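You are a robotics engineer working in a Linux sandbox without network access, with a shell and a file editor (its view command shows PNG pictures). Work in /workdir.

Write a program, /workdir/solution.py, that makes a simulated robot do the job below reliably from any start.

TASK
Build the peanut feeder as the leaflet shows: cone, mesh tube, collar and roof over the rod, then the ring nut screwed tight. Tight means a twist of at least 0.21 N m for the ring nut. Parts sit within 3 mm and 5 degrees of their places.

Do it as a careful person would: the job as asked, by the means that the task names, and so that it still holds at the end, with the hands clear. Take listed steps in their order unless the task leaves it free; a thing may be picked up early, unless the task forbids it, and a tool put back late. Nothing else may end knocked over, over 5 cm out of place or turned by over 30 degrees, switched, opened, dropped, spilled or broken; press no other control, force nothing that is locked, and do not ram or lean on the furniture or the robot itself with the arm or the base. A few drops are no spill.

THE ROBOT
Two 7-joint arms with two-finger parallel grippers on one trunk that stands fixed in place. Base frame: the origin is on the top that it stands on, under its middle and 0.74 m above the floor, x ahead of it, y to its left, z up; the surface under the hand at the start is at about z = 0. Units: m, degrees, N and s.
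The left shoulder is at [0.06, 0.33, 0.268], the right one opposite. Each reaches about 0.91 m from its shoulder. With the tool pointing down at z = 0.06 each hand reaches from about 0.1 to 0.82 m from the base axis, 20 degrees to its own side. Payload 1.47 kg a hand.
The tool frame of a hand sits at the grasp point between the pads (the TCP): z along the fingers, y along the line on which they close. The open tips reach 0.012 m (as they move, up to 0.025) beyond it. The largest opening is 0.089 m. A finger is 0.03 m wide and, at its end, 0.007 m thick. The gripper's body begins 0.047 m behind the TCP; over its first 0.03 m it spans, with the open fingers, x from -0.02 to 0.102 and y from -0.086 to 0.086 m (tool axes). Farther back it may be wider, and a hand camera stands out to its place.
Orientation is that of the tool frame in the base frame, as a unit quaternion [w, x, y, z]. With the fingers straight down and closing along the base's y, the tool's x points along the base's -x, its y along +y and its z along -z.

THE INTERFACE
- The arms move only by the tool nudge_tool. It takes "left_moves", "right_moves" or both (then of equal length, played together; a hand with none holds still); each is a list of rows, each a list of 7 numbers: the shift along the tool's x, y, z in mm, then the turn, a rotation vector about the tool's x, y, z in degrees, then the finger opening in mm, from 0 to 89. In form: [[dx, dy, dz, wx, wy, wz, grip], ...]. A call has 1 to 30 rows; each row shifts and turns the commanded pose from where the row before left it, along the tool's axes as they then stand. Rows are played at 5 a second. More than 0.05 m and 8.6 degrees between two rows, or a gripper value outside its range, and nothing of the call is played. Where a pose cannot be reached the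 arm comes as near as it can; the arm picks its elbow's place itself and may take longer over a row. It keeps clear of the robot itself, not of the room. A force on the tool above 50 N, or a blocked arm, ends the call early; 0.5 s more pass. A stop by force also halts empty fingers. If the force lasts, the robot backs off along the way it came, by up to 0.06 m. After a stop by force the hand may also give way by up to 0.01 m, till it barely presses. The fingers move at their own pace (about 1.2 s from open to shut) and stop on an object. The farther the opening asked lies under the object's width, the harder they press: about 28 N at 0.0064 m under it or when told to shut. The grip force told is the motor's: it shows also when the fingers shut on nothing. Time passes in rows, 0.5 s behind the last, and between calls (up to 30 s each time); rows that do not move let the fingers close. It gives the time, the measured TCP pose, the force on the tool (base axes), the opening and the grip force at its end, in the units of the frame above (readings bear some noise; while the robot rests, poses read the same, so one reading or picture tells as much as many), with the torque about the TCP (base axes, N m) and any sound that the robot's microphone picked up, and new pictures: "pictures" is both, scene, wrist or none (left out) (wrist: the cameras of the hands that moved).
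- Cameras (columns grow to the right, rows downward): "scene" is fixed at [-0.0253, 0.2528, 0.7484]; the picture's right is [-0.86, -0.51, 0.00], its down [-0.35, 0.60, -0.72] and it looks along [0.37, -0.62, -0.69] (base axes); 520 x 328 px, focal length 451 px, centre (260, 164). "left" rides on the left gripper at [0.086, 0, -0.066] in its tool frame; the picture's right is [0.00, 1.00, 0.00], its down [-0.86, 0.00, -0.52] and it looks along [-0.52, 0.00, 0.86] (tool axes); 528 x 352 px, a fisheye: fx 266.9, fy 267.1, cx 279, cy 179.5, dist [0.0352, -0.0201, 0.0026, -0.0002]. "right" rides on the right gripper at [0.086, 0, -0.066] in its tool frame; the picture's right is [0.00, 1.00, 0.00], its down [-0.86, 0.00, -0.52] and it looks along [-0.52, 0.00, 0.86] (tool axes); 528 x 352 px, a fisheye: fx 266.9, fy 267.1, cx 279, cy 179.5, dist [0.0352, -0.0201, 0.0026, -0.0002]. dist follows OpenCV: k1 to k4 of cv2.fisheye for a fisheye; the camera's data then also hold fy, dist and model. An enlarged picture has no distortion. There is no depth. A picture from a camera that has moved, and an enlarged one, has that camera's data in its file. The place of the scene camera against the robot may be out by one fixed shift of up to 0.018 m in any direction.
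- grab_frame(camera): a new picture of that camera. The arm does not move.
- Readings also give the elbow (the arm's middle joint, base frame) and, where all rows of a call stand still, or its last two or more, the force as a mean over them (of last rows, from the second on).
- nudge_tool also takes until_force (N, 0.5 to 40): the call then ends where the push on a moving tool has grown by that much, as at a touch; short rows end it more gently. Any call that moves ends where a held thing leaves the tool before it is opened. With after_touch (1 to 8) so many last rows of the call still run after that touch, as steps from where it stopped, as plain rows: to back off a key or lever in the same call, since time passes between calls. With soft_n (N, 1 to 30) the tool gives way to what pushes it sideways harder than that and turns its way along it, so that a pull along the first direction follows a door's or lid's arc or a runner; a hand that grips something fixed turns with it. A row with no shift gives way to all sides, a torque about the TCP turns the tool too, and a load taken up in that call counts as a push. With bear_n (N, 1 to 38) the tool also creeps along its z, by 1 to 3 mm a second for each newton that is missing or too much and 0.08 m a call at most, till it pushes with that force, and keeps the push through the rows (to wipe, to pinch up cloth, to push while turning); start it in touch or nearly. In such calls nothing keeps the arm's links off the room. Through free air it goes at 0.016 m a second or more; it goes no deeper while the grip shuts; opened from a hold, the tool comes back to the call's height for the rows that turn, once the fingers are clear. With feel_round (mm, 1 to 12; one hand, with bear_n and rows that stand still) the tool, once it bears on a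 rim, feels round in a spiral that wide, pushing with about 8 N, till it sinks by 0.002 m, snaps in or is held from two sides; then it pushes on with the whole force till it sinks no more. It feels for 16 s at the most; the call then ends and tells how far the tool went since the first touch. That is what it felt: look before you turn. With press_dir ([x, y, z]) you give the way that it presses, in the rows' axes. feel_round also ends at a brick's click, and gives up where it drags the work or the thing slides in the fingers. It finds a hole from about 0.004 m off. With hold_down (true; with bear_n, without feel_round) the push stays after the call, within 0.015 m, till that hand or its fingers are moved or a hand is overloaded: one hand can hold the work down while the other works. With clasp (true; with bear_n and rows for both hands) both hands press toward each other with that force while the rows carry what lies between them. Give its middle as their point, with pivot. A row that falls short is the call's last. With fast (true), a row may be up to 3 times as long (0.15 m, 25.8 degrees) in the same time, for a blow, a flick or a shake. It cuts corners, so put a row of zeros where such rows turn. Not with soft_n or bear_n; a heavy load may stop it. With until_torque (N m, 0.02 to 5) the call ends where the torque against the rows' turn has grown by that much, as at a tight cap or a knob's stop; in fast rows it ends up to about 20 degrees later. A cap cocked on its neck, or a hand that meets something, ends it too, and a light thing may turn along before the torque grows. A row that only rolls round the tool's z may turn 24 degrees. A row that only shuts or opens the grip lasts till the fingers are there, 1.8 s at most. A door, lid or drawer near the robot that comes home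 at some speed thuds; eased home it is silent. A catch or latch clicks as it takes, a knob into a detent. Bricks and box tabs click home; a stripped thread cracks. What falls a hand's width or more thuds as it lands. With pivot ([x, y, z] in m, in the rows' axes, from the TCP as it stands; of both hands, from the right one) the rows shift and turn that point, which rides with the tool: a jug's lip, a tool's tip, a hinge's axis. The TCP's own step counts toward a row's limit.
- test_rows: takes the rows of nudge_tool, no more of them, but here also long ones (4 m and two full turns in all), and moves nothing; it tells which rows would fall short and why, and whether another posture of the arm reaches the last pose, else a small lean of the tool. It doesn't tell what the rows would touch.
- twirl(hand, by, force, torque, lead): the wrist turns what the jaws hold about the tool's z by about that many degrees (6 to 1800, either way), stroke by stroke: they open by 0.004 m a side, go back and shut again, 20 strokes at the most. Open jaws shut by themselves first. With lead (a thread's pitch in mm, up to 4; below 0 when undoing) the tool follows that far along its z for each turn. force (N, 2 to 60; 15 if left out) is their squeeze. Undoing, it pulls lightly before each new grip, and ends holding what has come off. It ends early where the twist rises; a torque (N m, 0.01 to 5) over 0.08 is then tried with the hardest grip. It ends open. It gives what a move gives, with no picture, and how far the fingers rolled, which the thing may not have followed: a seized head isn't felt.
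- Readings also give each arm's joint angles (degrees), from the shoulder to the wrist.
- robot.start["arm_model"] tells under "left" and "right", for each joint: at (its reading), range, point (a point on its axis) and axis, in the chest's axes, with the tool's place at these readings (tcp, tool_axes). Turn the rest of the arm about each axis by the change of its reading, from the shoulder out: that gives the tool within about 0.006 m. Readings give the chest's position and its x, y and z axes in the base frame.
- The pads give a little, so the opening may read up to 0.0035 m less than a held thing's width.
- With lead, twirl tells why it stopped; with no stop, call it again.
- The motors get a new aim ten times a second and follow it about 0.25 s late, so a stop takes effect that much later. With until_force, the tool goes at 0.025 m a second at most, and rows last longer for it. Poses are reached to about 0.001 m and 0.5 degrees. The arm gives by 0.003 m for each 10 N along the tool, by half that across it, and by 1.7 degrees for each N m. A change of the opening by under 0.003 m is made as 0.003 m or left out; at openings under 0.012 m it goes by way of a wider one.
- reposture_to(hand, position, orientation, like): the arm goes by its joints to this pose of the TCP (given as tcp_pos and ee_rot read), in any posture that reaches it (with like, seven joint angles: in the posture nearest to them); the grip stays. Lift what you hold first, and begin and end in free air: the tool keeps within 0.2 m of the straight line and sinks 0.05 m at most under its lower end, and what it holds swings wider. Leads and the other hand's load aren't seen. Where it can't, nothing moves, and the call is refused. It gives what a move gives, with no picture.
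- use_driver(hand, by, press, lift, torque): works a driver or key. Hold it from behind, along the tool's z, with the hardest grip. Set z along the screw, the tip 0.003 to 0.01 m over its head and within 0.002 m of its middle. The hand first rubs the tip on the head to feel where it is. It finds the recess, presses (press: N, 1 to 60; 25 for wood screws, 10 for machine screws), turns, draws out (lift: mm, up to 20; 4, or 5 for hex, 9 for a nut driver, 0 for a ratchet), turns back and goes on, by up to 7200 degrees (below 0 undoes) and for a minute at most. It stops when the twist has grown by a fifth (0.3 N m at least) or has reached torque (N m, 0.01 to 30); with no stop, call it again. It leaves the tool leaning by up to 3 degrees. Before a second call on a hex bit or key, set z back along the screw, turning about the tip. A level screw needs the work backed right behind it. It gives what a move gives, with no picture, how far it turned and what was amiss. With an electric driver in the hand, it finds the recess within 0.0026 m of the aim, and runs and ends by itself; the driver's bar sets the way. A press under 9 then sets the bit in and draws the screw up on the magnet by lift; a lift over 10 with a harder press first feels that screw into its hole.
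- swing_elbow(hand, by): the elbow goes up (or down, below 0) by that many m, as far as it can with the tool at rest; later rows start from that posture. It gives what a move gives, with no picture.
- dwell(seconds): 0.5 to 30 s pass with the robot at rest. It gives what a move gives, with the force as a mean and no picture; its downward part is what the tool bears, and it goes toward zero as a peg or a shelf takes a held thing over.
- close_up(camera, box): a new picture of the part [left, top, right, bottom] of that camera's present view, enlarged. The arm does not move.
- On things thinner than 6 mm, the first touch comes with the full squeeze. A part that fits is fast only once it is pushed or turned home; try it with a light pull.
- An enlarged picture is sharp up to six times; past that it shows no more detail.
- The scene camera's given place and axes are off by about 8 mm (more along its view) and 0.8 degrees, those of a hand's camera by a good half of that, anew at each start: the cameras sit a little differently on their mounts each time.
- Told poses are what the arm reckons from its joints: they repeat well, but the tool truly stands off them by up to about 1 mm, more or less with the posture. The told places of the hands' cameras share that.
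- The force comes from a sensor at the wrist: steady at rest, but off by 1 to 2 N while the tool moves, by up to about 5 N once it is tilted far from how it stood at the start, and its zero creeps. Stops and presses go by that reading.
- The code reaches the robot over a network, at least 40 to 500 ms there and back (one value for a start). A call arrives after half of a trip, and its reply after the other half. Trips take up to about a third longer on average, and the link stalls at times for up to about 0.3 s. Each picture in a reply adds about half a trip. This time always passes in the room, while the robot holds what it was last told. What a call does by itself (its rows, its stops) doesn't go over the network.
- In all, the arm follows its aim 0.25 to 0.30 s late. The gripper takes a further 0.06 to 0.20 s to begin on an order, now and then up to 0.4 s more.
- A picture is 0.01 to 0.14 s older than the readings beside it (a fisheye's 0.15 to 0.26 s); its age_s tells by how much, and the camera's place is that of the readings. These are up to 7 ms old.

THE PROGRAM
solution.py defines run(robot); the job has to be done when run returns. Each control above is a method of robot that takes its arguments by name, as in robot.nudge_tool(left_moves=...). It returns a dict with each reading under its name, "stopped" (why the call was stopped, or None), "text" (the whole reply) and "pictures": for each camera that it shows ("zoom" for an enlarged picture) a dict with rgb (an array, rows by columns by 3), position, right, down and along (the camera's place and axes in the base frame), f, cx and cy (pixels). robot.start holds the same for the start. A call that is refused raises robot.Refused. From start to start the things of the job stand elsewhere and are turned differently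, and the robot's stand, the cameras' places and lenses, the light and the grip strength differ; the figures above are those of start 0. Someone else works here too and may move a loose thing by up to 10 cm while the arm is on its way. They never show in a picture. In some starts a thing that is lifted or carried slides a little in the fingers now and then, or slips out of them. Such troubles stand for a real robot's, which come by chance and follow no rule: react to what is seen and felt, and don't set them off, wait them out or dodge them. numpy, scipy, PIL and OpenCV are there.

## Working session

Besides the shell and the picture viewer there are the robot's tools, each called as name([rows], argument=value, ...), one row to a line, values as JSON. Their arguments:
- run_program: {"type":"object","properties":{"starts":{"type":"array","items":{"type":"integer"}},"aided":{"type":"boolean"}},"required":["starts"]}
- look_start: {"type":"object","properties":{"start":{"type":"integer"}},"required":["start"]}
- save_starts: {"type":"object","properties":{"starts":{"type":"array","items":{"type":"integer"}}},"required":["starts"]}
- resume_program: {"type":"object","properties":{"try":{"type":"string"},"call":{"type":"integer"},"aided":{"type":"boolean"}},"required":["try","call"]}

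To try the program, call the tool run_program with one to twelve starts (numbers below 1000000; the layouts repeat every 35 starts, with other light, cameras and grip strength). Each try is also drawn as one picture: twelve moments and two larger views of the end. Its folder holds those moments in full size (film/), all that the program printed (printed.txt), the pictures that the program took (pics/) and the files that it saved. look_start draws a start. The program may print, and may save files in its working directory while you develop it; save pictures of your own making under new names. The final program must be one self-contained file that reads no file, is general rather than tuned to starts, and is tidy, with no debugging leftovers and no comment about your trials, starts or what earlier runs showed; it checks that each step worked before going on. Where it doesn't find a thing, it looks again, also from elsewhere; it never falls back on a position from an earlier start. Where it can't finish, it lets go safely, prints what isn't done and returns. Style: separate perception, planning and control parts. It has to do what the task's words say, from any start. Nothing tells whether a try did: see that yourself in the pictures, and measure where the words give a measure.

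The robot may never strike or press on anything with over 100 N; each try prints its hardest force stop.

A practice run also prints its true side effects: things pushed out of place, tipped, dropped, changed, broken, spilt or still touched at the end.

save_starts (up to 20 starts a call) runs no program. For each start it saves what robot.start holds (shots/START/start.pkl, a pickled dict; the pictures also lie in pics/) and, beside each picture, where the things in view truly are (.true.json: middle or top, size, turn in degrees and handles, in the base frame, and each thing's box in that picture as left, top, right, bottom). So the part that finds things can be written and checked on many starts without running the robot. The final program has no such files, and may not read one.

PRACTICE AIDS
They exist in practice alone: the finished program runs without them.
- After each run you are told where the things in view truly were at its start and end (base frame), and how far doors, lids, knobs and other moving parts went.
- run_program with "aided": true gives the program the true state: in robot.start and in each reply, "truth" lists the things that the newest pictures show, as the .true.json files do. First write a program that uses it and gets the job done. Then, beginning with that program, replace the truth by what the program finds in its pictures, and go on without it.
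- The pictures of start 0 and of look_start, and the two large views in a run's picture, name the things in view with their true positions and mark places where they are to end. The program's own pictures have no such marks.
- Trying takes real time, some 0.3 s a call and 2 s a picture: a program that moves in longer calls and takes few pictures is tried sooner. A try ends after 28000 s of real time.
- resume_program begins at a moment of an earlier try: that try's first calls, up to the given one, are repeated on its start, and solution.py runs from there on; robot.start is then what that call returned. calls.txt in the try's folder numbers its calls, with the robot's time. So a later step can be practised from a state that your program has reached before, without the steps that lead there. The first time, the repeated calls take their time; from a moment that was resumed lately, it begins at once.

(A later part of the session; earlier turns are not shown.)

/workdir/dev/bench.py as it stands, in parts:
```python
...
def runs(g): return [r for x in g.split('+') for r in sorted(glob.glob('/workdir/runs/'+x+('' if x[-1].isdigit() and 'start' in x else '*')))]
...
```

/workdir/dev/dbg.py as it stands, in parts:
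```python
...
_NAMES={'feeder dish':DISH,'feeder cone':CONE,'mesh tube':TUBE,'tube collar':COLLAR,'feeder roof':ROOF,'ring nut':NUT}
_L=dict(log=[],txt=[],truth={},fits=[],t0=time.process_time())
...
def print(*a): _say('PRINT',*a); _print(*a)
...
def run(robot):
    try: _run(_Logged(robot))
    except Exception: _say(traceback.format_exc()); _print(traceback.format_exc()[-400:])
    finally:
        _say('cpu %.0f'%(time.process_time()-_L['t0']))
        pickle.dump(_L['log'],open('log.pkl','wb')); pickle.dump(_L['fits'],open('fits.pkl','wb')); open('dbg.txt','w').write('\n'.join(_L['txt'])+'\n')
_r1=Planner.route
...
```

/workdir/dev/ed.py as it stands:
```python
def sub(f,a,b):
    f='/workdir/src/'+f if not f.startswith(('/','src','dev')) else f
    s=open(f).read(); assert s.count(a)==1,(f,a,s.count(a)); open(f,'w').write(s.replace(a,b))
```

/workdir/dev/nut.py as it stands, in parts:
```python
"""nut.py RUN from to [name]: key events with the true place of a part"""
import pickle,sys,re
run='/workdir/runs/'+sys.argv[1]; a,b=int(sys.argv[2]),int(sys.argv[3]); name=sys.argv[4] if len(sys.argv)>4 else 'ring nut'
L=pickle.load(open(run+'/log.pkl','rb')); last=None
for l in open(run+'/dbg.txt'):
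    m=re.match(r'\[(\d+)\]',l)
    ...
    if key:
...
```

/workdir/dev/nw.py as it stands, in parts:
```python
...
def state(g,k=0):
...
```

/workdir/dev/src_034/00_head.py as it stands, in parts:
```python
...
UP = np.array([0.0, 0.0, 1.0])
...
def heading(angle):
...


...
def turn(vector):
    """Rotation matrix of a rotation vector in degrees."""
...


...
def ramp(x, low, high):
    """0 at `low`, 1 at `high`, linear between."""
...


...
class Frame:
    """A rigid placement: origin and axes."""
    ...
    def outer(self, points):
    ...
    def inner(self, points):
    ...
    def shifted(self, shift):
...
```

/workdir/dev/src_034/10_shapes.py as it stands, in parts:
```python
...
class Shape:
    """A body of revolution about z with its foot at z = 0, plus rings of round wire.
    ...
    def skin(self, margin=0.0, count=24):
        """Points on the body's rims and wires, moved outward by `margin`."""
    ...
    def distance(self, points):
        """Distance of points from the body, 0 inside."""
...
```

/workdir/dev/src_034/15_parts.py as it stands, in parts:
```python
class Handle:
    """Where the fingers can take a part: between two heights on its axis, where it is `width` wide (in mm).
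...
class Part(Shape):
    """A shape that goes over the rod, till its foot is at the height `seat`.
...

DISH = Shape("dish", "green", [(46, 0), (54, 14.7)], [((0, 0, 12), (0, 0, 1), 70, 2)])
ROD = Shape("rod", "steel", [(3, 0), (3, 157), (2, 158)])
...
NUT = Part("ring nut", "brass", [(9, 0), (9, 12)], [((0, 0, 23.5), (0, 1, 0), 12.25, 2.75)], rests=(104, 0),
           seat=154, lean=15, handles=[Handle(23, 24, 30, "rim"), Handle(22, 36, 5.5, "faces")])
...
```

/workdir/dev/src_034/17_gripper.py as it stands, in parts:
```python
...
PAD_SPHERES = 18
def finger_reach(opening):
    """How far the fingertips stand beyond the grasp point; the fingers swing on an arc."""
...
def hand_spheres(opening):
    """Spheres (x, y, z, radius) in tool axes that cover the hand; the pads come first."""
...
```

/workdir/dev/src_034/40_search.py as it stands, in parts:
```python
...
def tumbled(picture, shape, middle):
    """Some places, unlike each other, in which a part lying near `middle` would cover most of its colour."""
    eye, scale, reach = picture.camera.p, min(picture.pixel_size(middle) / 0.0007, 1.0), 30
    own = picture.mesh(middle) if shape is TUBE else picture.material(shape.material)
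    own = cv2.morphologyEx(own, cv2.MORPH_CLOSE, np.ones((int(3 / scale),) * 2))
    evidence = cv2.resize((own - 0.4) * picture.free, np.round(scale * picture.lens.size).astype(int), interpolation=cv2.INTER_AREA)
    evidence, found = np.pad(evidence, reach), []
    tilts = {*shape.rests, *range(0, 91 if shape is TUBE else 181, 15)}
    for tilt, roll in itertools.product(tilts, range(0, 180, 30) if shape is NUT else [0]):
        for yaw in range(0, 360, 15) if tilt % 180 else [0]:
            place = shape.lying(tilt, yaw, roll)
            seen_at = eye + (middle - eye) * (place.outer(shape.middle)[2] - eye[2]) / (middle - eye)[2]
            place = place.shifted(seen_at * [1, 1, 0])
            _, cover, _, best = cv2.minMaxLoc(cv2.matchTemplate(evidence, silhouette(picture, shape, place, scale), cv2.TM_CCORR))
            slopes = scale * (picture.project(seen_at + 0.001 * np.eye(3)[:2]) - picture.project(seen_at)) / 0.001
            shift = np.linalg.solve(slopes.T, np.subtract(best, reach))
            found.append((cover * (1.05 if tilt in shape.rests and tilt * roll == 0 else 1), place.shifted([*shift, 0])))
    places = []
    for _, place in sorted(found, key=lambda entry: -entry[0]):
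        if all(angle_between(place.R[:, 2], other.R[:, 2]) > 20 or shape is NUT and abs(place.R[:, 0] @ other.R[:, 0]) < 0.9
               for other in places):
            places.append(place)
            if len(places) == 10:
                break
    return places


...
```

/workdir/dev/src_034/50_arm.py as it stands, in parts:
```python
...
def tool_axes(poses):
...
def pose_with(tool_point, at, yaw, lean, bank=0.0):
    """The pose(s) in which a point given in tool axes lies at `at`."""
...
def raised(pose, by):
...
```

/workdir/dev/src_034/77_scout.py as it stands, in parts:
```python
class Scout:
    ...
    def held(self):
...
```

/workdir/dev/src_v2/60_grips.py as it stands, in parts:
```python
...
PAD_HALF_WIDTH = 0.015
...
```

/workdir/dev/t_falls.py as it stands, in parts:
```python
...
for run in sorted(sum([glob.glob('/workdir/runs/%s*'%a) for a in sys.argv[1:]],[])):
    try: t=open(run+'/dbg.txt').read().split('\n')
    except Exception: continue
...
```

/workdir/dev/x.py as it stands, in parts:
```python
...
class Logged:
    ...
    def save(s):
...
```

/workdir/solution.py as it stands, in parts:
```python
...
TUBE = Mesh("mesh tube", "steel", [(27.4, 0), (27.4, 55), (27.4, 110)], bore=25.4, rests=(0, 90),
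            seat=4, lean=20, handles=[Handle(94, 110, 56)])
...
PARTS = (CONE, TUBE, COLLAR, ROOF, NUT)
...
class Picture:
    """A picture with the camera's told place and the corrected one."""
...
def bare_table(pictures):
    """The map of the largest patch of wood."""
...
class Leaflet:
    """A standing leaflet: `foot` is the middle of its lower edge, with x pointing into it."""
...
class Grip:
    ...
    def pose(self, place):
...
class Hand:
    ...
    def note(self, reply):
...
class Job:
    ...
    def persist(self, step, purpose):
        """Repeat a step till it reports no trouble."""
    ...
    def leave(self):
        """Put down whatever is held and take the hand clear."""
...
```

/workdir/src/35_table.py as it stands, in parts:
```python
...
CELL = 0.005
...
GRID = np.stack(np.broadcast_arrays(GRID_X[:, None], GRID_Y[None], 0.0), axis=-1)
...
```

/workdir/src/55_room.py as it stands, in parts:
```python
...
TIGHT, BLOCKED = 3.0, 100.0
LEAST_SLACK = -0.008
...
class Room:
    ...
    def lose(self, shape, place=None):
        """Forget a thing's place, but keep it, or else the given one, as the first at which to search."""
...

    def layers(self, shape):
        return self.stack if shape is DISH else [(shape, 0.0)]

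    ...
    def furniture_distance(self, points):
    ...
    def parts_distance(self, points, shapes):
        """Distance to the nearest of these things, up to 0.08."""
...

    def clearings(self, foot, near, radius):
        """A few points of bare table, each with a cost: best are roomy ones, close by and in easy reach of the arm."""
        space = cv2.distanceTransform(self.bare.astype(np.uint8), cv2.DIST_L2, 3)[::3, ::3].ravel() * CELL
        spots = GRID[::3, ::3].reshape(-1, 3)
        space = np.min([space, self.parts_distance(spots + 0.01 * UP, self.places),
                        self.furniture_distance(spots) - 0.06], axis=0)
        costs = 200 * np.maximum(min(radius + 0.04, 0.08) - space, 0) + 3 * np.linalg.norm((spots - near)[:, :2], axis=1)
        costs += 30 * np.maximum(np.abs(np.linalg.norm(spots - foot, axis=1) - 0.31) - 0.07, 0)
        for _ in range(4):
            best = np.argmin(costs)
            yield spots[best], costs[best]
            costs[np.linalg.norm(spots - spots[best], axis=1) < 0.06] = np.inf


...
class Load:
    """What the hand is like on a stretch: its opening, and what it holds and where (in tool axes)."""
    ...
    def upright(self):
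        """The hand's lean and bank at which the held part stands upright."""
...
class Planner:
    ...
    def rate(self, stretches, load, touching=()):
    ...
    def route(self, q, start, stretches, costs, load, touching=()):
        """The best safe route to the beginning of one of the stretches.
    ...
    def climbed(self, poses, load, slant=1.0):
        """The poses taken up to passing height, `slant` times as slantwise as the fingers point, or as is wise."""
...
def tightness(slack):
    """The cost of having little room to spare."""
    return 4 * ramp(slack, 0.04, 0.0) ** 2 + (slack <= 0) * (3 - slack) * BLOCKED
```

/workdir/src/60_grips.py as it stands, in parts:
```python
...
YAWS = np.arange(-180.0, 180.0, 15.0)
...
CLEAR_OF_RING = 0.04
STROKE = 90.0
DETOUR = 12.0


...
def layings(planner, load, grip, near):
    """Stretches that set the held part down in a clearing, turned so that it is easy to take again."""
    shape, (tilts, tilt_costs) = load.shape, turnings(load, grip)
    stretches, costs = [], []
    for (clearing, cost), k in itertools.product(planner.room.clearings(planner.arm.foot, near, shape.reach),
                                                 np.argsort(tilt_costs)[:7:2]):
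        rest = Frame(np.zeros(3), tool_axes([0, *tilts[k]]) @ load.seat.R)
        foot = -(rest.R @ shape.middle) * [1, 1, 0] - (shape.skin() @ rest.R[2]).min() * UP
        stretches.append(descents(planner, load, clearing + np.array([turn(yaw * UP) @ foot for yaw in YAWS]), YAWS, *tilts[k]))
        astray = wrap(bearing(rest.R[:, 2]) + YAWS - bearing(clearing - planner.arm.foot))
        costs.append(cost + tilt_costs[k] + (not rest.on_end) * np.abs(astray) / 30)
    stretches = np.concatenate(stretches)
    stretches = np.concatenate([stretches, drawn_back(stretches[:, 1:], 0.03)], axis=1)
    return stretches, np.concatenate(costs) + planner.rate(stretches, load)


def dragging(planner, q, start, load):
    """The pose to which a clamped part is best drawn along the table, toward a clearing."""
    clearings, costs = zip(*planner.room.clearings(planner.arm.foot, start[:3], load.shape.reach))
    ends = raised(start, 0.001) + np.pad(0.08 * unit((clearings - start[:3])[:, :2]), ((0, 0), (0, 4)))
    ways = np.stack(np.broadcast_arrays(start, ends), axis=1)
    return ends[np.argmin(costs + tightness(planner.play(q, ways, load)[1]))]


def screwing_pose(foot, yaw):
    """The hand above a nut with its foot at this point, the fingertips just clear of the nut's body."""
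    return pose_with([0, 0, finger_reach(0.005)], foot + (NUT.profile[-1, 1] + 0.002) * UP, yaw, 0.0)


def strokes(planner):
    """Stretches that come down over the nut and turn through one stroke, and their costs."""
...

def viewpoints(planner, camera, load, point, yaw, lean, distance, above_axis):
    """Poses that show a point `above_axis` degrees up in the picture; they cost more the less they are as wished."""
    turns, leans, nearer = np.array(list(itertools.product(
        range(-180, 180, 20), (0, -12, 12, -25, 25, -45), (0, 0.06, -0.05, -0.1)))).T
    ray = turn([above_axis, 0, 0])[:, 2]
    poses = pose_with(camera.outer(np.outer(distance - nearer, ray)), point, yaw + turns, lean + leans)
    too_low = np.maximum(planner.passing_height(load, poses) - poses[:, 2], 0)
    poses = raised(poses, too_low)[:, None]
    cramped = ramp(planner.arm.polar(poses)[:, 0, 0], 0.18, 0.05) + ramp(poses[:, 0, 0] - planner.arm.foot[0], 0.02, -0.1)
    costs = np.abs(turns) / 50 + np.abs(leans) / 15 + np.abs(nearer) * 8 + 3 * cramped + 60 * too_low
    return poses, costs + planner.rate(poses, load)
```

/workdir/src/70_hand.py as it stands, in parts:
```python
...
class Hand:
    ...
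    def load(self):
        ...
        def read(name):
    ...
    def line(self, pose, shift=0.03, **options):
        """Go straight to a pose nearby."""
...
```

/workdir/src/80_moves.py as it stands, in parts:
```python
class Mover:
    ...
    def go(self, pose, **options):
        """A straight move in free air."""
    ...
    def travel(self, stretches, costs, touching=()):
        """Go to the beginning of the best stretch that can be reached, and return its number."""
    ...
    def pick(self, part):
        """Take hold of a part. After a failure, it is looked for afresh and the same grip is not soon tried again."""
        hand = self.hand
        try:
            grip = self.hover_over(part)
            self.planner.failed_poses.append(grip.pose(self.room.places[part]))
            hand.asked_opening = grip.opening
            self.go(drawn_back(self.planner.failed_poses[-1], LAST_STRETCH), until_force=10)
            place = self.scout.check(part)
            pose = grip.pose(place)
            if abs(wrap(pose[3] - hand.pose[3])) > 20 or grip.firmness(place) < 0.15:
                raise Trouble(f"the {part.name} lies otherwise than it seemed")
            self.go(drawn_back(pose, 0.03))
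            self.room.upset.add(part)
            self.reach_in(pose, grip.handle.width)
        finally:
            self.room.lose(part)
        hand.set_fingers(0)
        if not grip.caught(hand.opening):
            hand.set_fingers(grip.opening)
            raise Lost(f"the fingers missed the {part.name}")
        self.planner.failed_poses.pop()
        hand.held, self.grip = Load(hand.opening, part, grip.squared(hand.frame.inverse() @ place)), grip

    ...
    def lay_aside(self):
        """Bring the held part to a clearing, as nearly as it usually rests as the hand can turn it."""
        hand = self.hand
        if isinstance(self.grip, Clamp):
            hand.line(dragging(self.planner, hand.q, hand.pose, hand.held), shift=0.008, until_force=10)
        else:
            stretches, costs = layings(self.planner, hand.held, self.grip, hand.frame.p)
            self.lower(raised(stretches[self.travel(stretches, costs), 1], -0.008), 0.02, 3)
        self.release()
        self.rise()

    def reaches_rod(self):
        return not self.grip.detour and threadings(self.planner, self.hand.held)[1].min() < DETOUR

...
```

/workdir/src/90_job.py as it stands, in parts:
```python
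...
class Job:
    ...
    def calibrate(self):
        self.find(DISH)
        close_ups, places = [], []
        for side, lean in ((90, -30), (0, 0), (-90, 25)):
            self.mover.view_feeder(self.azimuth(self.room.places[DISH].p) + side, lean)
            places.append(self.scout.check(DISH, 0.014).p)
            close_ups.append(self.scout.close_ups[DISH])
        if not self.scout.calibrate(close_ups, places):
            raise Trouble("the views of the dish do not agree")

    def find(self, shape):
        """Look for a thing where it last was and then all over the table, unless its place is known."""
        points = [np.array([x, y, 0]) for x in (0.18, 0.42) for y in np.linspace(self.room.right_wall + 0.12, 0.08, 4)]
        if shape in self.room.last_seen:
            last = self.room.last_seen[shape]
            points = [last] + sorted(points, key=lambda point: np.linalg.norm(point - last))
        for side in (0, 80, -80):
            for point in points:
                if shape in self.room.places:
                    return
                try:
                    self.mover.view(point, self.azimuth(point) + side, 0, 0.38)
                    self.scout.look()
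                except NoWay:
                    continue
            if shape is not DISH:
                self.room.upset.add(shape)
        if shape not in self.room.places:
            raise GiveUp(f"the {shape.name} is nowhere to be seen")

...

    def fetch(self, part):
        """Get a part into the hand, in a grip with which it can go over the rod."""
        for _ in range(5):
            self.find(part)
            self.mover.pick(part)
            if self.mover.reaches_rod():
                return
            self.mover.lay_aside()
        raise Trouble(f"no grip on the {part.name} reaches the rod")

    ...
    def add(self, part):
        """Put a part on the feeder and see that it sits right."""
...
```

```bash
cd /workdir && python3 dev/nut.py 032_start22 495 530 | cut -c1-200 | head -30; python3 dev/nut.py 023_start3 100 112 "tube collar" | cut -c1-200; ls runs/032_start22/pics | tail -3; cd dev; python3 - <<'EOF'
import pickle,numpy as np
from PIL import Image
ims=[]
for run,a in (('032_start22',509),('023_start3',105)):
    L=pickle.load(open('/workdir/runs/%s/log.pkl'%run,'rb'))
    k=[i for i in range(a,len(L)) if L[i][0] in('close_up','grab_frame')][:2]
    for i in k:
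        p=list(L[i][2]['pictures'].values())[0]['rgb']; ims.append(Image.fromarray(p).resize((600,int(600*p.shape[0]/p.shape[1]))))
S=Image.new('RGB',(1200,1200))
for j,im in enumerate(ims): S.paste(im,(600*(j%2),600*(j//2)))
S.save('a.png')
EOF
```

```text
[503] reach_in<pick<fetch 10 uf3 p [387,-412.2,28] F [0.3,0.1,-0.2] w 42.9 STOP8 <<([0.386, -0.419, 0.007], -23.0, 104)>>
[505] set_fingers<pick<fetch 1 p [386.8,-413.3,29] F [0.4,0.4,0] w 29.9 <<([0.385, -0.418, 0.007], -22.0, 104)>>
[506] route to [245,-87,377,67,25,0] cost 2.5 min 2.5 total 4 <<([0.416, -0.342, 0.201], -22.0, 104)>>
[508] set_fingers<release<check_hold 1 p [374.7,-212.1,285.3] F [-0.1,0,-0.1] w 16.1 <<([0.211, -0.196, 0.018], -137.0, 105)>>
[508] PRINT Trying again to put on the ring nut: the ring nut slipped out of the fingers. 
[508] route to [461,-182,391,20,12,0] cost 1.6 min 1.6 total 1.8 
[512] route to [472,-204,299,17,12,0] cost 1 min 1 total 1.3 
[515] NOWAY from [ 0.472 -0.204 0.299 16.969 11.686 0.235] [ 7. 0. 10. 103. 0. 88. 0.] min cost 328.7 [ 0.372 -0.196 0.192 -180. - 
[515] PRINT Trying again to put on the ring nut: no room for the arm. 
[515] PRINT Stopped: could not put on the ring nut. Not done: put on the ring nut,tighten the nut. 
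[101] set_fingers<pick<fetch 1 p [340.3,-575.8,38.9] F [-0.1,-0.1,0.4] w 18.1 <<([0.342, -0.579, 0.012], 64.0, 0)>>
[102] route to [194,-170,259,45,10] cost 0 min 0 slack 39 <<([0.335, -0.565, 0.197], 64.0, 0)>>
[104] set_fingers<release<check_hold 1 p [240.6,-189.8,253.1] F [0,-0.3,0.2] w 16 <<([0.277, -0.211, 0.015], 46.0, 7)>>
[104] PRINT Trying again to put on the collar: the collar slipped out of the fingers. 
[104] route to [220,-206,354,38,-3] cost 1.5 min 1.5 slack 66 
[107] route to [305,-220,196,-15,10] cost 0.5 min 0.5 slack 66 
[111] PRINT Trying again to put on the collar: the collar is not where it was. 
[112] route to [248,-226,304,29,-3] cost 0.8 min 0.8 slack 66 
570_right.png
571_zoom.json
571_zoom.png
```

View /workdir/dev/a.png

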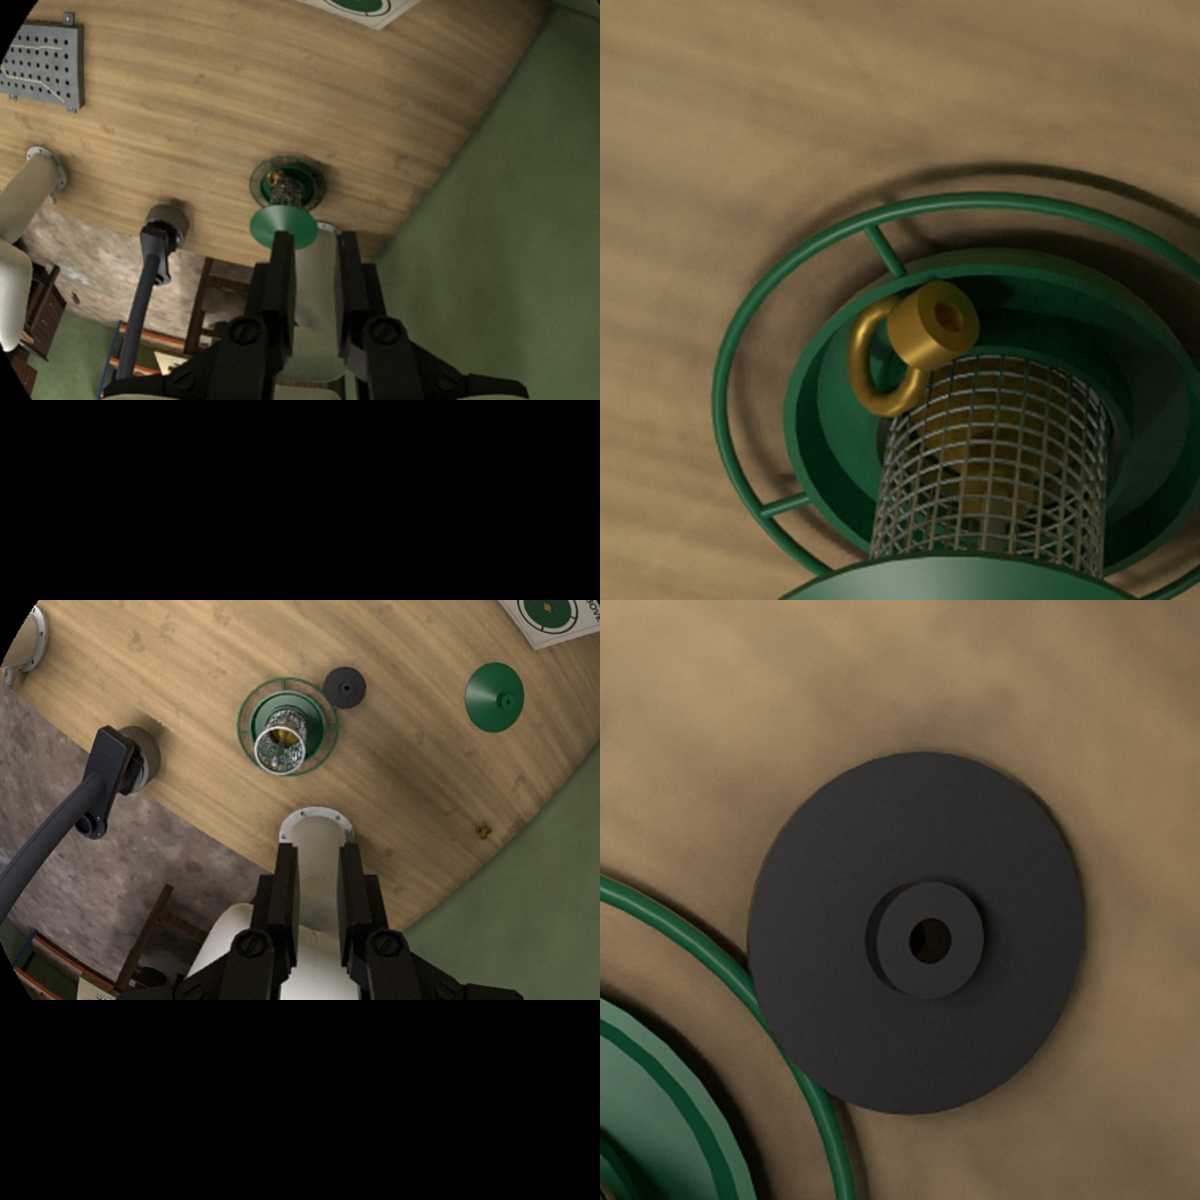

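```bash
cd /workdir && PYTHONPATH=dev python3 - <<'EOF'
from ed import sub
# 1 view beside the load
sub('60_grips.py','''def viewpoints(planner, camera, load, point, yaw, lean, distance, above_axis):
    """Poses that show a point `above_axis` degrees up in the picture; they cost more the less they are as wished."""
''','''def free_sight(camera, load, above_axis):
    """A line of sight in the camera's axes, `above_axis` degrees up in the picture, that passes beside the load."""
    spheres = load.spheres()
    middles = camera.inner(spheres[:, :3])
    for aside in range(0, 36, 5):
        ray = turn([above_axis, aside, 0])[:, 2]
        if np.all(np.linalg.norm(np.cross(middles, ray), axis=1) - spheres[:, 3] > 0.12 * middles @ ray):
            break
    return ray


def viewpoints(planner, camera, load, point, yaw, lean, distance, above_axis):
    """Poses that show a point; they cost more the less they are as wished."""
''')
sub('60_grips.py','''    ray = turn([above_axis, 0, 0])[:, 2]
    poses = pose_with(camera.outer''','''    ray = free_sight(camera, load, above_axis)
    poses = pose_with(camera.outer''')
# 2 usual rests always among the guesses
sub('40_search.py','''tilt * roll == 0 else 1), place.shifted([*shift, 0])))
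    places = []
    for _, place in sorted(found, key=lambda entry: -entry[0]):
''','''tilt * roll == 0 else 1), tilt, place.shifted([*shift, 0])))
    found.sort(key=lambda entry: -entry[0])
    places = [next(place for _, tilt, place in found if tilt == rest) for rest in shape.rests]
    for *_, place in found:
''')
sub('40_search.py','if len(places) == 10:','if len(places) == 12:')
# 3 soft zone
sub('55_room.py','''    return 4 * ramp(slack, 0.04, 0.0) ** 2 + (slack <= 0) * (3 - slack) * BLOCKED''','''    return 4 * ramp(slack, 0.04, 0.0) ** 2 + (slack <= 0) * BLOCKED / 4 + (slack <= LEAST_SLACK / 2) * (3 - slack) * BLOCKED''')
# 4 dish drag
sub('15_parts.py' if 'DISH = ' in open('src/15_parts.py').read() else '10_shapes.py','''DISH = Shape("dish", "green", [(46, 0), (54, 14.7)], [((0, 0, 12), (0, 0, 1), 70, 2)])''','''DISH = Part("dish", "green", [(46, 0), (54, 14.7)], [((0, 0, 12), (0, 0, 1), 70, 2)],
            seat=0, lean=10, handles=[Handle(144, 158, 6)])''')
sub('55_room.py','''    def layers(self, shape):''','''    def suspect(self, shape):
        """Note that a part may have fallen; the dish is taken to stay upright."""
        self.upset |= {shape} - {DISH}

    def layers(self, shape):''')
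sub('80_moves.py','self.room.upset.add(part)','self.room.suspect(part)')
sub('90_job.py','''            if shape is not DISH:
                self.room.upset.add(shape)
''','''            self.room.suspect(shape)
''')
sub('80_moves.py','if isinstance(self.grip, Clamp):','if isinstance(self.grip, Clamp) or hand.held.shape is DISH:')
sub('90_job.py','''        self.find(DISH)
        if self.hand.held and (self.failures % 2 == 0 or not self.mover.reaches_rod()):
            self.mover.lay_aside()
        try:
            if not self.hand.held:
                self.fetch(part)
''','''        self.find(DISH)
        if self.hand.held and (self.failures % 2 == 0 or not self.mover.reaches_rod()):
            self.mover.lay_aside()
        if not self.hand.held and part is not NUT and self.failures < 3:
            self.free_dish()
        try:
            if not self.hand.held:
                self.fetch(part)
''')
sub('90_job.py','''    def fetch(self, part):
        """Get a part into the hand, in a grip with which it can go over the rod."""
        for _ in range(5):
            self.find(part)
            self.mover.pick(part)
''','''    def free_dish(self):
        """Draw the dish by its rod out of a place that is too cramped for turning the nut."""
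        if strokes(self.mover.planner)[1].min() > 0.8 * TIGHT:
            self.mover.pick(DISH)
            self.mover.lay_aside()
            self.find(DISH)

    def fetch(self, part):
        """Get a part into the hand, in a grip with which it can go over the rod."""
        for _ in range(5):
            self.find(part)
            try:
                self.mover.pick(part)
            except NoWay:
                self.find(part)
                self.mover.sweep(part)
                continue
''')
# 5 sweep
sub('55_room.py','''    def clearings(self, foot, near, radius):
        """A few points of bare table, each with a cost: best are roomy ones, close by and in easy reach of the arm."""
        space = cv2.distanceTransform(self.bare.astype(np.uint8), cv2.DIST_L2, 3)[::3, ::3].ravel() * CELL
        spots = GRID[::3, ::3].reshape(-1, 3)
        space = np.min([space, self.parts_distance(spots + 0.01 * UP, self.places),
                        self.furniture_distance(spots) - 0.06], axis=0)
        costs = 200 * np.maximum(min(radius + 0.04, 0.08) - space, 0) + 3 * np.linalg.norm((spots - near)[:, :2], axis=1)
        costs += 30 * np.maximum(np.abs(np.linalg.norm(spots - foot, axis=1) - 0.31) - 0.07, 0)
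''','''    def crampedness(self, spots, foot, shape):
        """The cost of leaving a thing at these points of the table: best are roomy ones in easy reach of the arm."""
        space = np.minimum(self.parts_distance(spots + 0.01 * UP, set(self.places) - {shape}), self.furniture_distance(spots) - 0.06)
        awkward = np.maximum(np.abs(np.linalg.norm(spots - foot, axis=1) - 0.31) - 0.07, 0)
        return 200 * np.maximum(min(shape.reach + 0.04, 0.08) - space, 0) + 30 * awkward

    def clearings(self, foot, near, shape):
        """A few points of bare table that suit a thing and are close by, each with a cost."""
        space = cv2.distanceTransform(self.bare.astype(np.uint8), cv2.DIST_L2, 3)[::3, ::3].ravel() * CELL
        spots = GRID[::3, ::3].reshape(-1, 3)
        costs = np.maximum(self.crampedness(spots, foot, shape), 200 * (min(shape.reach + 0.04, 0.08) - space))
        costs += 3 * np.linalg.norm((spots - near)[:, :2], axis=1)
''')
sub('60_grips.py','planner.room.clearings(planner.arm.foot, near, shape.reach)','planner.room.clearings(planner.arm.foot, near, shape)')
sub('60_grips.py','planner.room.clearings(planner.arm.foot, start[:3], load.shape.reach)','planner.room.clearings(planner.arm.foot, start[:3], load.shape)')
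sub('60_grips.py','''def screwing_pose(foot, yaw):''','''def sweeps(planner, part):
    """Stretches that set the shut fingers down beside a part and push it along the table, and their costs."""
    place, hand = planner.room.places[part], Load(0.0)
    middle, top = place.outer(part.middle) * [1, 1, 0], place.outer(part.skin())[:, 2].max()
    ways, yaws, leans, heights = np.array(list(itertools.product(
        YAWS[::2], YAWS[::3], (-40, -20, 0, 20, 40), (0.003, min(0.8 * top, 0.045))))).T
    ways = np.array([heading(way) for way in ways])
    lowest = np.column_stack([PAD_HALF_WIDTH * np.sign(leans), 0 * leans, 0 * leans + finger_reach(0)])
    poses = pose_with(lowest, middle + np.outer(heights, UP), yaws, leans)
    pads = hand_spheres(0.0)[:PAD_SPHERES]
    offsets, pushes = pads[:, :3] @ tool_axes(poses).transpose(0, 2, 1), np.pad(ways, ((0, 0), (0, 3)))
    for _ in range(50):
        touches = (part.distance(place.inner(poses[:, None, :3] + offsets)) - pads[:, 3]).min(axis=1) < 0.003
        poses[touches] -= 0.002 * pushes[touches]
    stretches = np.stack([planner.climbed(poses, hand), poses, poses + SWEEP * pushes], axis=1)
    costs = planner.room.crampedness(middle + SWEEP * ways, planner.arm.foot, part) + 20 * heights + np.abs(leans) / 40
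    return stretches, costs - costs.min() + planner.rate(stretches, hand, [part])


def screwing_pose(foot, yaw):''')
sub('60_grips.py','STROKE = 90.0\n','STROKE = 90.0\nSWEEP = 0.07\n')
sub('80_moves.py','''    def reaches_rod(self):''','''    def sweep(self, part):
        """Push a part that the fingers cannot take toward open table."""
        stretches, costs = sweeps(self.planner, part)
        self.hand.asked_opening = 0.0
        _, start, end = stretches[self.travel(stretches, costs, [part])]
        self.planner.failed_poses.append(end)
        self.room.suspect(part)
        self.room.lose(part)
        self.go(raised(start, 0.005), shift=0.005, until_force=8)
        self.hand.line(start, shift=0.002, until_force=5)
        self.hand.line(end, shift=0.005, until_force=10)

    def reaches_rod(self):''')
EOF
bash dev/build.sh; cat dev/bench.py | head -30; cat dev/t_plan.py | head -40
```

```text
# bench.py RUNGLOB [filter] : rerun logged fits with the current source
import sys,pickle,glob,os,types,time,numpy as np,cv2
src=''.join(open(f).read() for f in sorted(glob.glob('/workdir/src/*.py')))
S=types.ModuleType('S'); sys.modules['S']=S; exec(src,S.__dict__)
SH={s.name:s for s in (S.DISH,S.ROD,*S.PARTS)}
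TN={'dish':'feeder dish','cone':'feeder cone','mesh tube':'mesh tube','collar':'tube collar','roof':'feeder roof','ring nut':'ring nut'}
def load(run): return pickle.load(open(run+'/log.pkl','rb')),pickle.load(open(run+'/fits.pkl','rb'))
def setup(L,r):
    F=lambda f:S.Frame(*f); mount=F(r['mount']); pics=[]
    for i,free in r['pics']:
        d=L[i][2]['pictures']; p=S.Picture(d.get('zoom') or d['right'],mount,r['wood']); p.free=np.unpackbits(free)[:p.free.size].reshape(p.free.shape).astype(np.float32); pics.append(p)
    things=[S.Thing([(SH[n],h) for n,h in l],F(pl),db,ax,me and tuple(SH[n] for n in me)) for l,pl,db,ax,me in r['things']]
    return things,pics,mount,[(SH[n],F(f)) for n,f in r['obs']]
def truth(L,r):
    i=r['pics'][-1][0]
    T={}
    for k in range(i+1):
        for t in L[k][2].get('truth') or []: T[t['name']]=t
    return T
def err(T,t):
    sh,pl=t.bodies()[0]; tr=T.get(TN[sh.name])
    if not tr: return np.full(3,np.nan),np.nan
    return 1000*(pl.outer((0.079 if sh is S.DISH else .0195 if sh is S.NUT else sh.height/2)*S.UP)-tr['centre']),pl.tilt-tr['tilt']
def refit(L,r,hook=None):
    things,pics,mount,obs=setup(L,r); reach=r['reach']
    if hook: reach=hook(r,things,pics) or reach
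    fit=S.Fit(things,pics,mount,r['cert'],obs).run(reach,r.get('shifts',())); return things,pics,obs,fit
def tile(r,things,pics,obs,size,label='',crop=False):
    p=pics[-1]; im=p.rgb.copy(); im=(255*(im/255.)**.75).astype(np.uint8); im[p.free<.5]=im[p.free<.5]*0.6+np.array([0,0,60]); k=size/max(im.shape[:2])
    im=cv2.resize(im,None,fx=k,fy=k,interpolation=cv2.INTER_AREA if k<1 else cv2.INTER_CUBIC); t=np.zeros((size,size,3),np.uint8); t[:im.shape[0],:im.shape[1]]=im[:size,:size]
exec(open('/workdir/dev/z10.py').read().split('if __name__')[0]); from lay import layout
def true_room(s):
    T=layout(s); st=pickle.load(open(f'/workdir/shots/{s}/start.pkl','rb')); rb=Rb(); rb.start=st
    A=ArmModel(st,'right'); h=Hand(rb,'right',A); room=Room(right_edge([Eyes(rb,h).first]),.7)
    for n,t in T.items():
        if n in NAMES: room.places[NAMES[n]]=true_place(NAMES[n],t)
        elif 'leaflet' in n:
            R=turn([0,0,t['yaw']+90]); room.leaflets.append(Leaflet(Frame(np.array(t['centre'])*[1,1,0]-R[:,0]*.0965,R)))
    room.front_wall=max([l.foot.p[0] for l in room.leaflets],default=.5)+.205
    return A,h,room
def one(s):
    A,h,room=true_room(s); pl=Planner(A,room); o='%2d r%.2f'%(s,np.linalg.norm(room.places[DISH].p-A.foot))
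    for part in PARTS:
        g,S,c=grip_choices(pl,part); i=c.argmin(); P0=room.places[part]; load=Load(g[i].opening,part,tool_frame(g[i].pose(P0)).inverse()@P0); r=np.linalg.norm((room.places[part].p-A.foot)[:2])
        room.places.pop(part); t=threadings(pl,load)[1].min()
        o+=' | %s %.2f L%d%s %.1f/%.1f'%(part.name[:2],r,g[i].lean,'e' if g[i].detour else ('(%d)'%load.upright[0] if part is NUT else ''),c[i],t); room.stack.append((part,part.seat))
    return o+' | scr %.1f'%strokes(pl)[1].min()
if len(sys.argv)>1 and sys.argv[1]=='all':
    import multiprocessing as mp; t=time.time()
    for o in mp.Pool(2).map(one,[int(a) for a in sys.argv[2:]] or range(35)): print(o)
    print(time.time()-t)
```

```bash
cd /workdir/dev && cat > t_sweep.py <<'EOF'
from nw import *
import time
for g,k,part in (('035_start21',1,S.TUBE),('035_start21',2,S.TUBE),('032_start22',0,S.NUT)):
    pl,d,load,touch=state(g,k)
    if part not in pl.room.places: print('no place'); continue
    t=time.time(); st,c=S.sweeps(pl,part); print(g,k,pl.room.places[part].p,time.time()-t,(c<100).sum())
    for i in np.argsort(c)[:4]: print('  %.1f'%c[i],st[i,1],(st[i,2]-st[i,1])[:2])
    try: r=pl.route(d['q'],d['start'],st,c,S.Load(0.0),[part]); print('  route',r.cost,r.stretch[1],r.postures is None,time.time()-t)
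    except S.NoWay as e: print(e)
pl,d,load,touch=state('035_start22',0); print('22 strokes',S.strokes(pl)[1].min())
for lean in (0,10,20,35,50):
    seat=S.Frame(np.zeros(3),S.tool_axes([0,lean,0]).T); 
    for part in (S.TUBE,S.ROOF,S.CONE):
        s=S.Frame(np.array([0,0,.012])-seat.R[:,2]*part.hold,seat.R)
        cam=S.Frame(np.array([.086,0,-.066]),np.array([[0,1,0],[-.857,0,-.515],[-.515,0,.857]]).T)
        ray=S.free_sight(cam,S.Load(.05,part,s),20); print(lean,part.name,np.degrees(np.arcsin(ray[0])).round(),end=' | ')
    print()
EOF
OMP_NUM_THREADS=1 OPENBLAS_NUM_THREADS=1 python3 t_sweep.py
```

```text
035_start21 1 [ 0.116 -0.461  0.029] 0.5925734043121338 13
  4.5 [ 0.113 -0.41   0.073  0.    40.     0.   ] [0.07 0.  ]
  4.5 [   0.113   -0.41     0.073 -180.     -40.       0.   ] [0.07 0.  ]
  6.5 [ 0.173 -0.41   0.073  0.    40.     0.   ] [-0.07  0.  ]
  6.5 [   0.173   -0.41     0.073 -180.     -40.       0.   ] [-0.07  0.  ]
  route 6.265906474619474 [   0.113   -0.41     0.073 -180.     -40.       0.   ] True 0.8317129611968994
035_start21 2 [ 0.163 -0.36   0.028] 0.41068339347839355 13
  4.6 [ 0.112 -0.41   0.073  0.    40.     0.   ] [0.07 0.  ]
  4.6 [   0.112   -0.41     0.073 -180.     -40.       0.   ] [0.07 0.  ]
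  6.1 [ 0.176 -0.41   0.073  0.    40.     0.   ] [-0.07  0.  ]
  6.1 [   0.176   -0.41     0.073 -180.     -40.       0.   ] [-0.07  0.  ]
  route 7.60837252586849 [ 0.112 -0.41   0.073 -0.    40.     0.   ] True 0.5867800712585449
032_start22 0 [ 0.225 -0.202  0.019] 1.9573254585266113 0
  332.2 [ 0.202 -0.206  0.051 45.    40.     0.   ] [0.035 0.061]
  332.3 [ 0.2   -0.203  0.051 90.    40.     0.   ] [0.035 0.061]
  332.3 [  0.2    -0.203   0.051 -90.    -40.      0.   ] [0.035 0.061]
  332.4 [ 0.211 -0.209  0.051 45.    40.     0.   ] [0.   0.07]
no room for the arm
22 strokes 30.0
0 mesh tube 0.0 | 0 roof 10.0 | 0 cone 0.0 | 
10 mesh tube 10.0 | 10 roof 10.0 | 10 cone 0.0 | 
20 mesh tube 15.0 | 20 roof 0.0 | 20 cone 0.0 | 
35 mesh tube 20.0 | 35 roof 0.0 | 35 cone 0.0 | 
50 mesh tube 24.0 | 50 roof 0.0 | 50 cone 0.0 | 
```

```bash
cd /workdir && cat dev/build.sh; cat dev/x3.py | head -40; cat dev/x2.py | head -30; tail -5 runs/035_start21/calls.txt; sed -n '240,250p' runs/035_start21/calls.txt | cut -c1-150
```

```text
#!/bin/bash
# build.sh [final|extra.py]
cd /workdir
if [ "$1" = final ]; then cat src/*.py > solution.py; else cat src/*.py dev/dbg.py $1 > solution.py; fi
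python3 -c "import solution"; python3 -m pyflakes solution.py 2>/dev/null | head
def _run(robot):
    job=Job(robot); job.park_left_arm(); job.survey(); mv,h,room,pl=job.mover,job.hand,job.room,job.mover.planner
    for p in PARTS: job.find(p)
    def shift():
        job.find(NUT); place=room.places[NUT]; whole=Handle(0,0,49)
        best=[]
        for yaw in YAWS:
            g=Clamp(NUT,whole,yaw,30); po=g.pose(place); near=drawn_back(po,.05); best.append((g,np.array([pl.climbed(near,Load(.069)),near,po])))
        st=np.array([b[1] for b in best]); h.asked_opening=.069; mv.rise()
        c=pl.rate(st,Load(.069),[NUT])+np.abs(wrap(YAWS-bearing(place.R[:,0]),90))/10
        k=mv.travel(st,c,[NUT]); mv.go(st[k,1]); mv.reach_in(st[k,2],.04); h.set_fingers(0); room.upset.add(NUT)
        h.held=Load(h.opening,NUT,h.frame.inverse()@place); e=h.pose.copy(); e[:2]+=np.array([.33,-.2])-place.p[:2]; e[2]+=.002; room.lose(NUT)
        h.line(e,shift=.01); mv.release(); mv.rise()
    shift()
    trials=[(l,x,d) for l,x in((15,8),(15,12.3),(25,12.3),(45,12.3),(0,0),(35,12.3),(25,14.5),(45,14.5)) for d in (4.7,3.7,2.7,1.7)]
    dead=set()
    for lean,x,d in trials:
        if (lean,x) in dead: continue
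        try:
            job.find(NUT); place=room.places[NUT]
            def pose_for(place,side,sg):
                return pose_with([sg*x/1000,0,finger_reach(.03)-d/1000],place.outer(.0235*UP),bearing(place.R[:,0])+side,sg*lean)
            opts=[(s,sg) for s in(-90,90) for sg in(1,-1)]; P=np.array([pose_for(place,*o) for o in opts]); near=drawn_back(P,.05)
            st=np.stack([pl.climbed(near,Load(.043)),near,P],1); h.asked_opening=.043
            if h.pose[2]<.1 and np.abs(wrap(P[:,3:]-h.pose[3:])).max(1).min()<20: k=np.abs(wrap(P[:,3:]-h.pose[3:])).max(1).argmin()
            else: k=mv.travel(st,pl.rate(st,Load(.043),[NUT]),[NUT])
            mv.go(st[k,1]); place=job.scout.check(NUT); po=pose_for(place,*opts[k])
            low=tool_frame(po).outer(fingertips(.03))[:,2].min()
            if low<0: po=raised(po,-low)
            mv.go(drawn_back(po,.02)); h.line(po,shift=.005); h.line(po); f0=h.force
            loc=h.frame.inner(place.outer(.0235*UP)); h.set_fingers(0); w=h.opening; fz=h.force[2]-f0[2]
            t=_L['truth'].get(NUT)
            _print(lean,x,d,'low %.1f'%(1000*low),opts[k],'x %.1f y %.1f depth %.1f'%(1000*loc[0],1000*loc[1],1000*(finger_reach(.03)-loc[2])),'w %.1f Fz %.1f'%(1000*w,fz),t['tilt'],t['yaw'])
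            h.set_fingers(.043); h.line(drawn_back(h.pose,.05))
            if w<.028: dead.add((lean,x)); room.lose(NUT); mv.rise()
        except Trouble as e: _print('trouble',e); room.lose(NUT)
def _run(robot):
    h=Hand(robot,'right',ArmModel(robot.start,'right')); h.asked_opening=0.043; A=h.arm
    h.pose[3]=120; h.follow(h.steps([np.array([0.3,-0.25,0.25,20,0,0.])])); _print(h.pose,np.degrees(h.q))
    rng=np.random.default_rng(0); out=[]
    for k in range(220):
        az=rng.uniform(-30,60); yaw=az+rng.uniform(-140,140); lean=rng.choice([0,0,15,30,45,-15,-30,-45]); bank=rng.choice([0,0,0,20,-20]); z=rng.choice([0.025,0.025,0.07,0.17]); op=rng.choice([0.02,0.043,0.06,0.085])
        h.asked_opening=op
        P=[A.cartesian(np.array([r,az,zz,yaw,lean,bank])) for r,zz in ((0.3,0.2),(0.26,z),(0.05,z))]
        t=robot._r.test_rows(right_moves=h.rows(P))['text']; out.append((np.array(P),op,t))
    pickle.dump((h.q,h.pose,out),open('probe.pkl','wb'))
268 617.6 s close_up
269 624.8 s nudge_tool
270 625.1 s grab_frame
271 626.9 s close_up
272 633.3 s nudge_tool
240 532.5 s nudge_tool
241 533.5 s nudge_tool
242 535.8 s nudge_tool
243 539.3 s nudge_tool
244 541.2 s nudge_tool
245 545.5 s nudge_tool
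246 545.9 s grab_frame
247 547.3 s close_up
248 555.9 s nudge_tool
249 556.3 s grab_frame
250 558.7 s close_up
```

```bash
cd /workdir/dev && cat > rs.py <<'EOF'
# rs.py RUN call nparts [script.py] : build solution.py that goes on from that call of RUN, with nparts on the rod
from bench import *
import base64,zlib,subprocess,re
run=runs(sys.argv[1])[-1]; call=int(sys.argv[2]); n=int(sys.argv[3]); L,F=load(run)
r=[r for r in F if r['idx']<=call][-1]; mount=S.Frame(*r['mount'])
if os.path.exists(run+'/room.pkl'): room=pickle.load(open(run+'/room.pkl','rb')); start=room.pop('start')
else:
    start=L[0][2]
    pics=[S.Picture(x[2]['pictures']['right'],mount,r['wood']) for x in L if x[0]=='grab_frame'][:3]
    bare=S.bare_table(pics); line=[l for l in open(run+'/dbg.txt') if re.match(r'\[\d+\] room',l)][-1].split(' ',4)
    room=dict(bare=bare,walls=(float(line[2]),float(line[3])),leaflets=eval(line[4]))
start={k:v for k,v in start.items() if k!='truth'}; start['pictures']={'right':start['pictures']['right']}
yaw=0
for l in open(run+'/dbg.txt'):
    m=re.match(r'\[(\d+)\] route to (\[[^]]*\])',l)
    if m and int(m[1])<call: yaw=eval(m[2])[3]
blob=base64.b64encode(zlib.compress(pickle.dumps(dict(start=start,mount=r['mount'],cert=r['cert'],room=room,n=n,yaw=yaw)))).decode()
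src='''
import base64,zlib
_D=pickle.loads(zlib.decompress(base64.b64decode("%s")))
def _job(robot):
    now=robot.start; robot.start=_D['start']; job=Job(robot); robot.start=now; h=job.hand
    h.pose[3]=_D['yaw']; h.note(now); h.asked_opening=min(h.opening,.089)
    job.eyes.mount=Frame(*_D['mount']); job.eyes.certainty=_D['cert']; r=job.room; d=_D['room']; _L['room']=dict(d,start=_D['start'])
    r.right_wall,r.front_wall=d['walls']; r.bare=d['bare']; r.leaflets=[Leaflet(Frame(np.array([*p,0.]),turn(a*UP))) for p,a in d['leaflets']]
    r.stack+=[(p,p.seat) for p in PARTS[:_D['n']]]
    for t in now.get('truth') or []:
        if t['name'] in _NAMES: r.last_seen[_NAMES[t['name']]]=np.array(t['centre'])*[1,1,0]
    return job
def _go(job,upto=6):
    for part in (DISH,*PARTS[len(job.room.stack)-2:]): job.find(part)
    for part in PARTS[len(job.room.stack)-2:upto]: job.persist(lambda: job.add(part),part.name)
    if upto>5: print('twist',job.persist(job.screw_on,'screw'))
def _run(robot):
    job=_job(robot); job.room.upset|=set(PARTS[_D['n']:_D['n']+1]); _go(job); job.leave()
''' % blob
if len(sys.argv)>4: src+=open(sys.argv[4]).read()
open('/workdir/dev/_rs.py','w').write(src); subprocess.run('bash /workdir/dev/build.sh /workdir/dev/_rs.py',shell=True)
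EOF
cd /workdir; PYTHONPATH=dev python3 - <<'EOF'
from ed import sub
sub('dev/dbg.py',"pickle.dump(_L['log'],open('log.pkl','wb'));","_L.get('room') and pickle.dump(_L['room'],open('room.pkl','wb')); pickle.dump(_L['log'],open('log.pkl','wb'));")
EOF
cat > dev/y1.py <<'EOF'
def _run(robot):
    job=_job(robot); job.room.upset.add(TUBE); _go(job,2); job.leave()
EOF
cd dev; python3 rs.py 035_start21 247 1 y1.py; ls -la ../solution.py
```

```text
-rw-r--r-- 1 agent agent 538099 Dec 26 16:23 ../solution.py
```

resume_program(try="035_start21", call=247, aided=true)

```text
start 21: the program ran to its end; ended at 731 s after 65 calls; force stops 0; side effects: none; picture: runs/036_start21/film.png
truly, at the start (base frame, m): feeder dish middle [0.233, -0.273, 0.079], turned -100.0 degrees; feeder cone middle [0.294, -0.085, 0.017], turned 112.0 degrees; mesh tube middle [0.395, -0.129, 0.055], turned -94.0 degrees; tube collar middle [0.171, -0.09, 0.012], turned 135.0 degrees; feeder roof middle [0.447, -0.394, 0.018], turned -66.0 degrees; ring nut middle [0.45, -0.252, 0.007], turned 31.0 degrees; peanut feeder leaflet middle [0.64, -0.133, 0.133], turned -90.0 degrees
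truly, at the end (base frame, m): feeder dish middle [0.233, -0.273, 0.079], turned -99.0 degrees; feeder cone middle [0.234, -0.273, 0.021], turned 52.0 degrees; mesh tube middle [0.234, -0.273, 0.059], turned -94.0 degrees; tube collar middle [0.171, -0.09, 0.012], turned 135.0 degrees; feeder roof middle [0.447, -0.394, 0.018], turned -66.0 degrees; ring nut middle [0.45, -0.252, 0.007], turned 31.0 degrees; bending pin middle [0.315, 0.558, 0.028], turned -90.0 degrees; bending jig leaflet middle [0.639, 0.45, 0.133], turned -90.0 degrees; brass roller middle [0.385, 0.586, 0.028], turned -90.0 degrees; brass roller middle [0.45, 0.586, 0.028], turned -90.0 degrees
```

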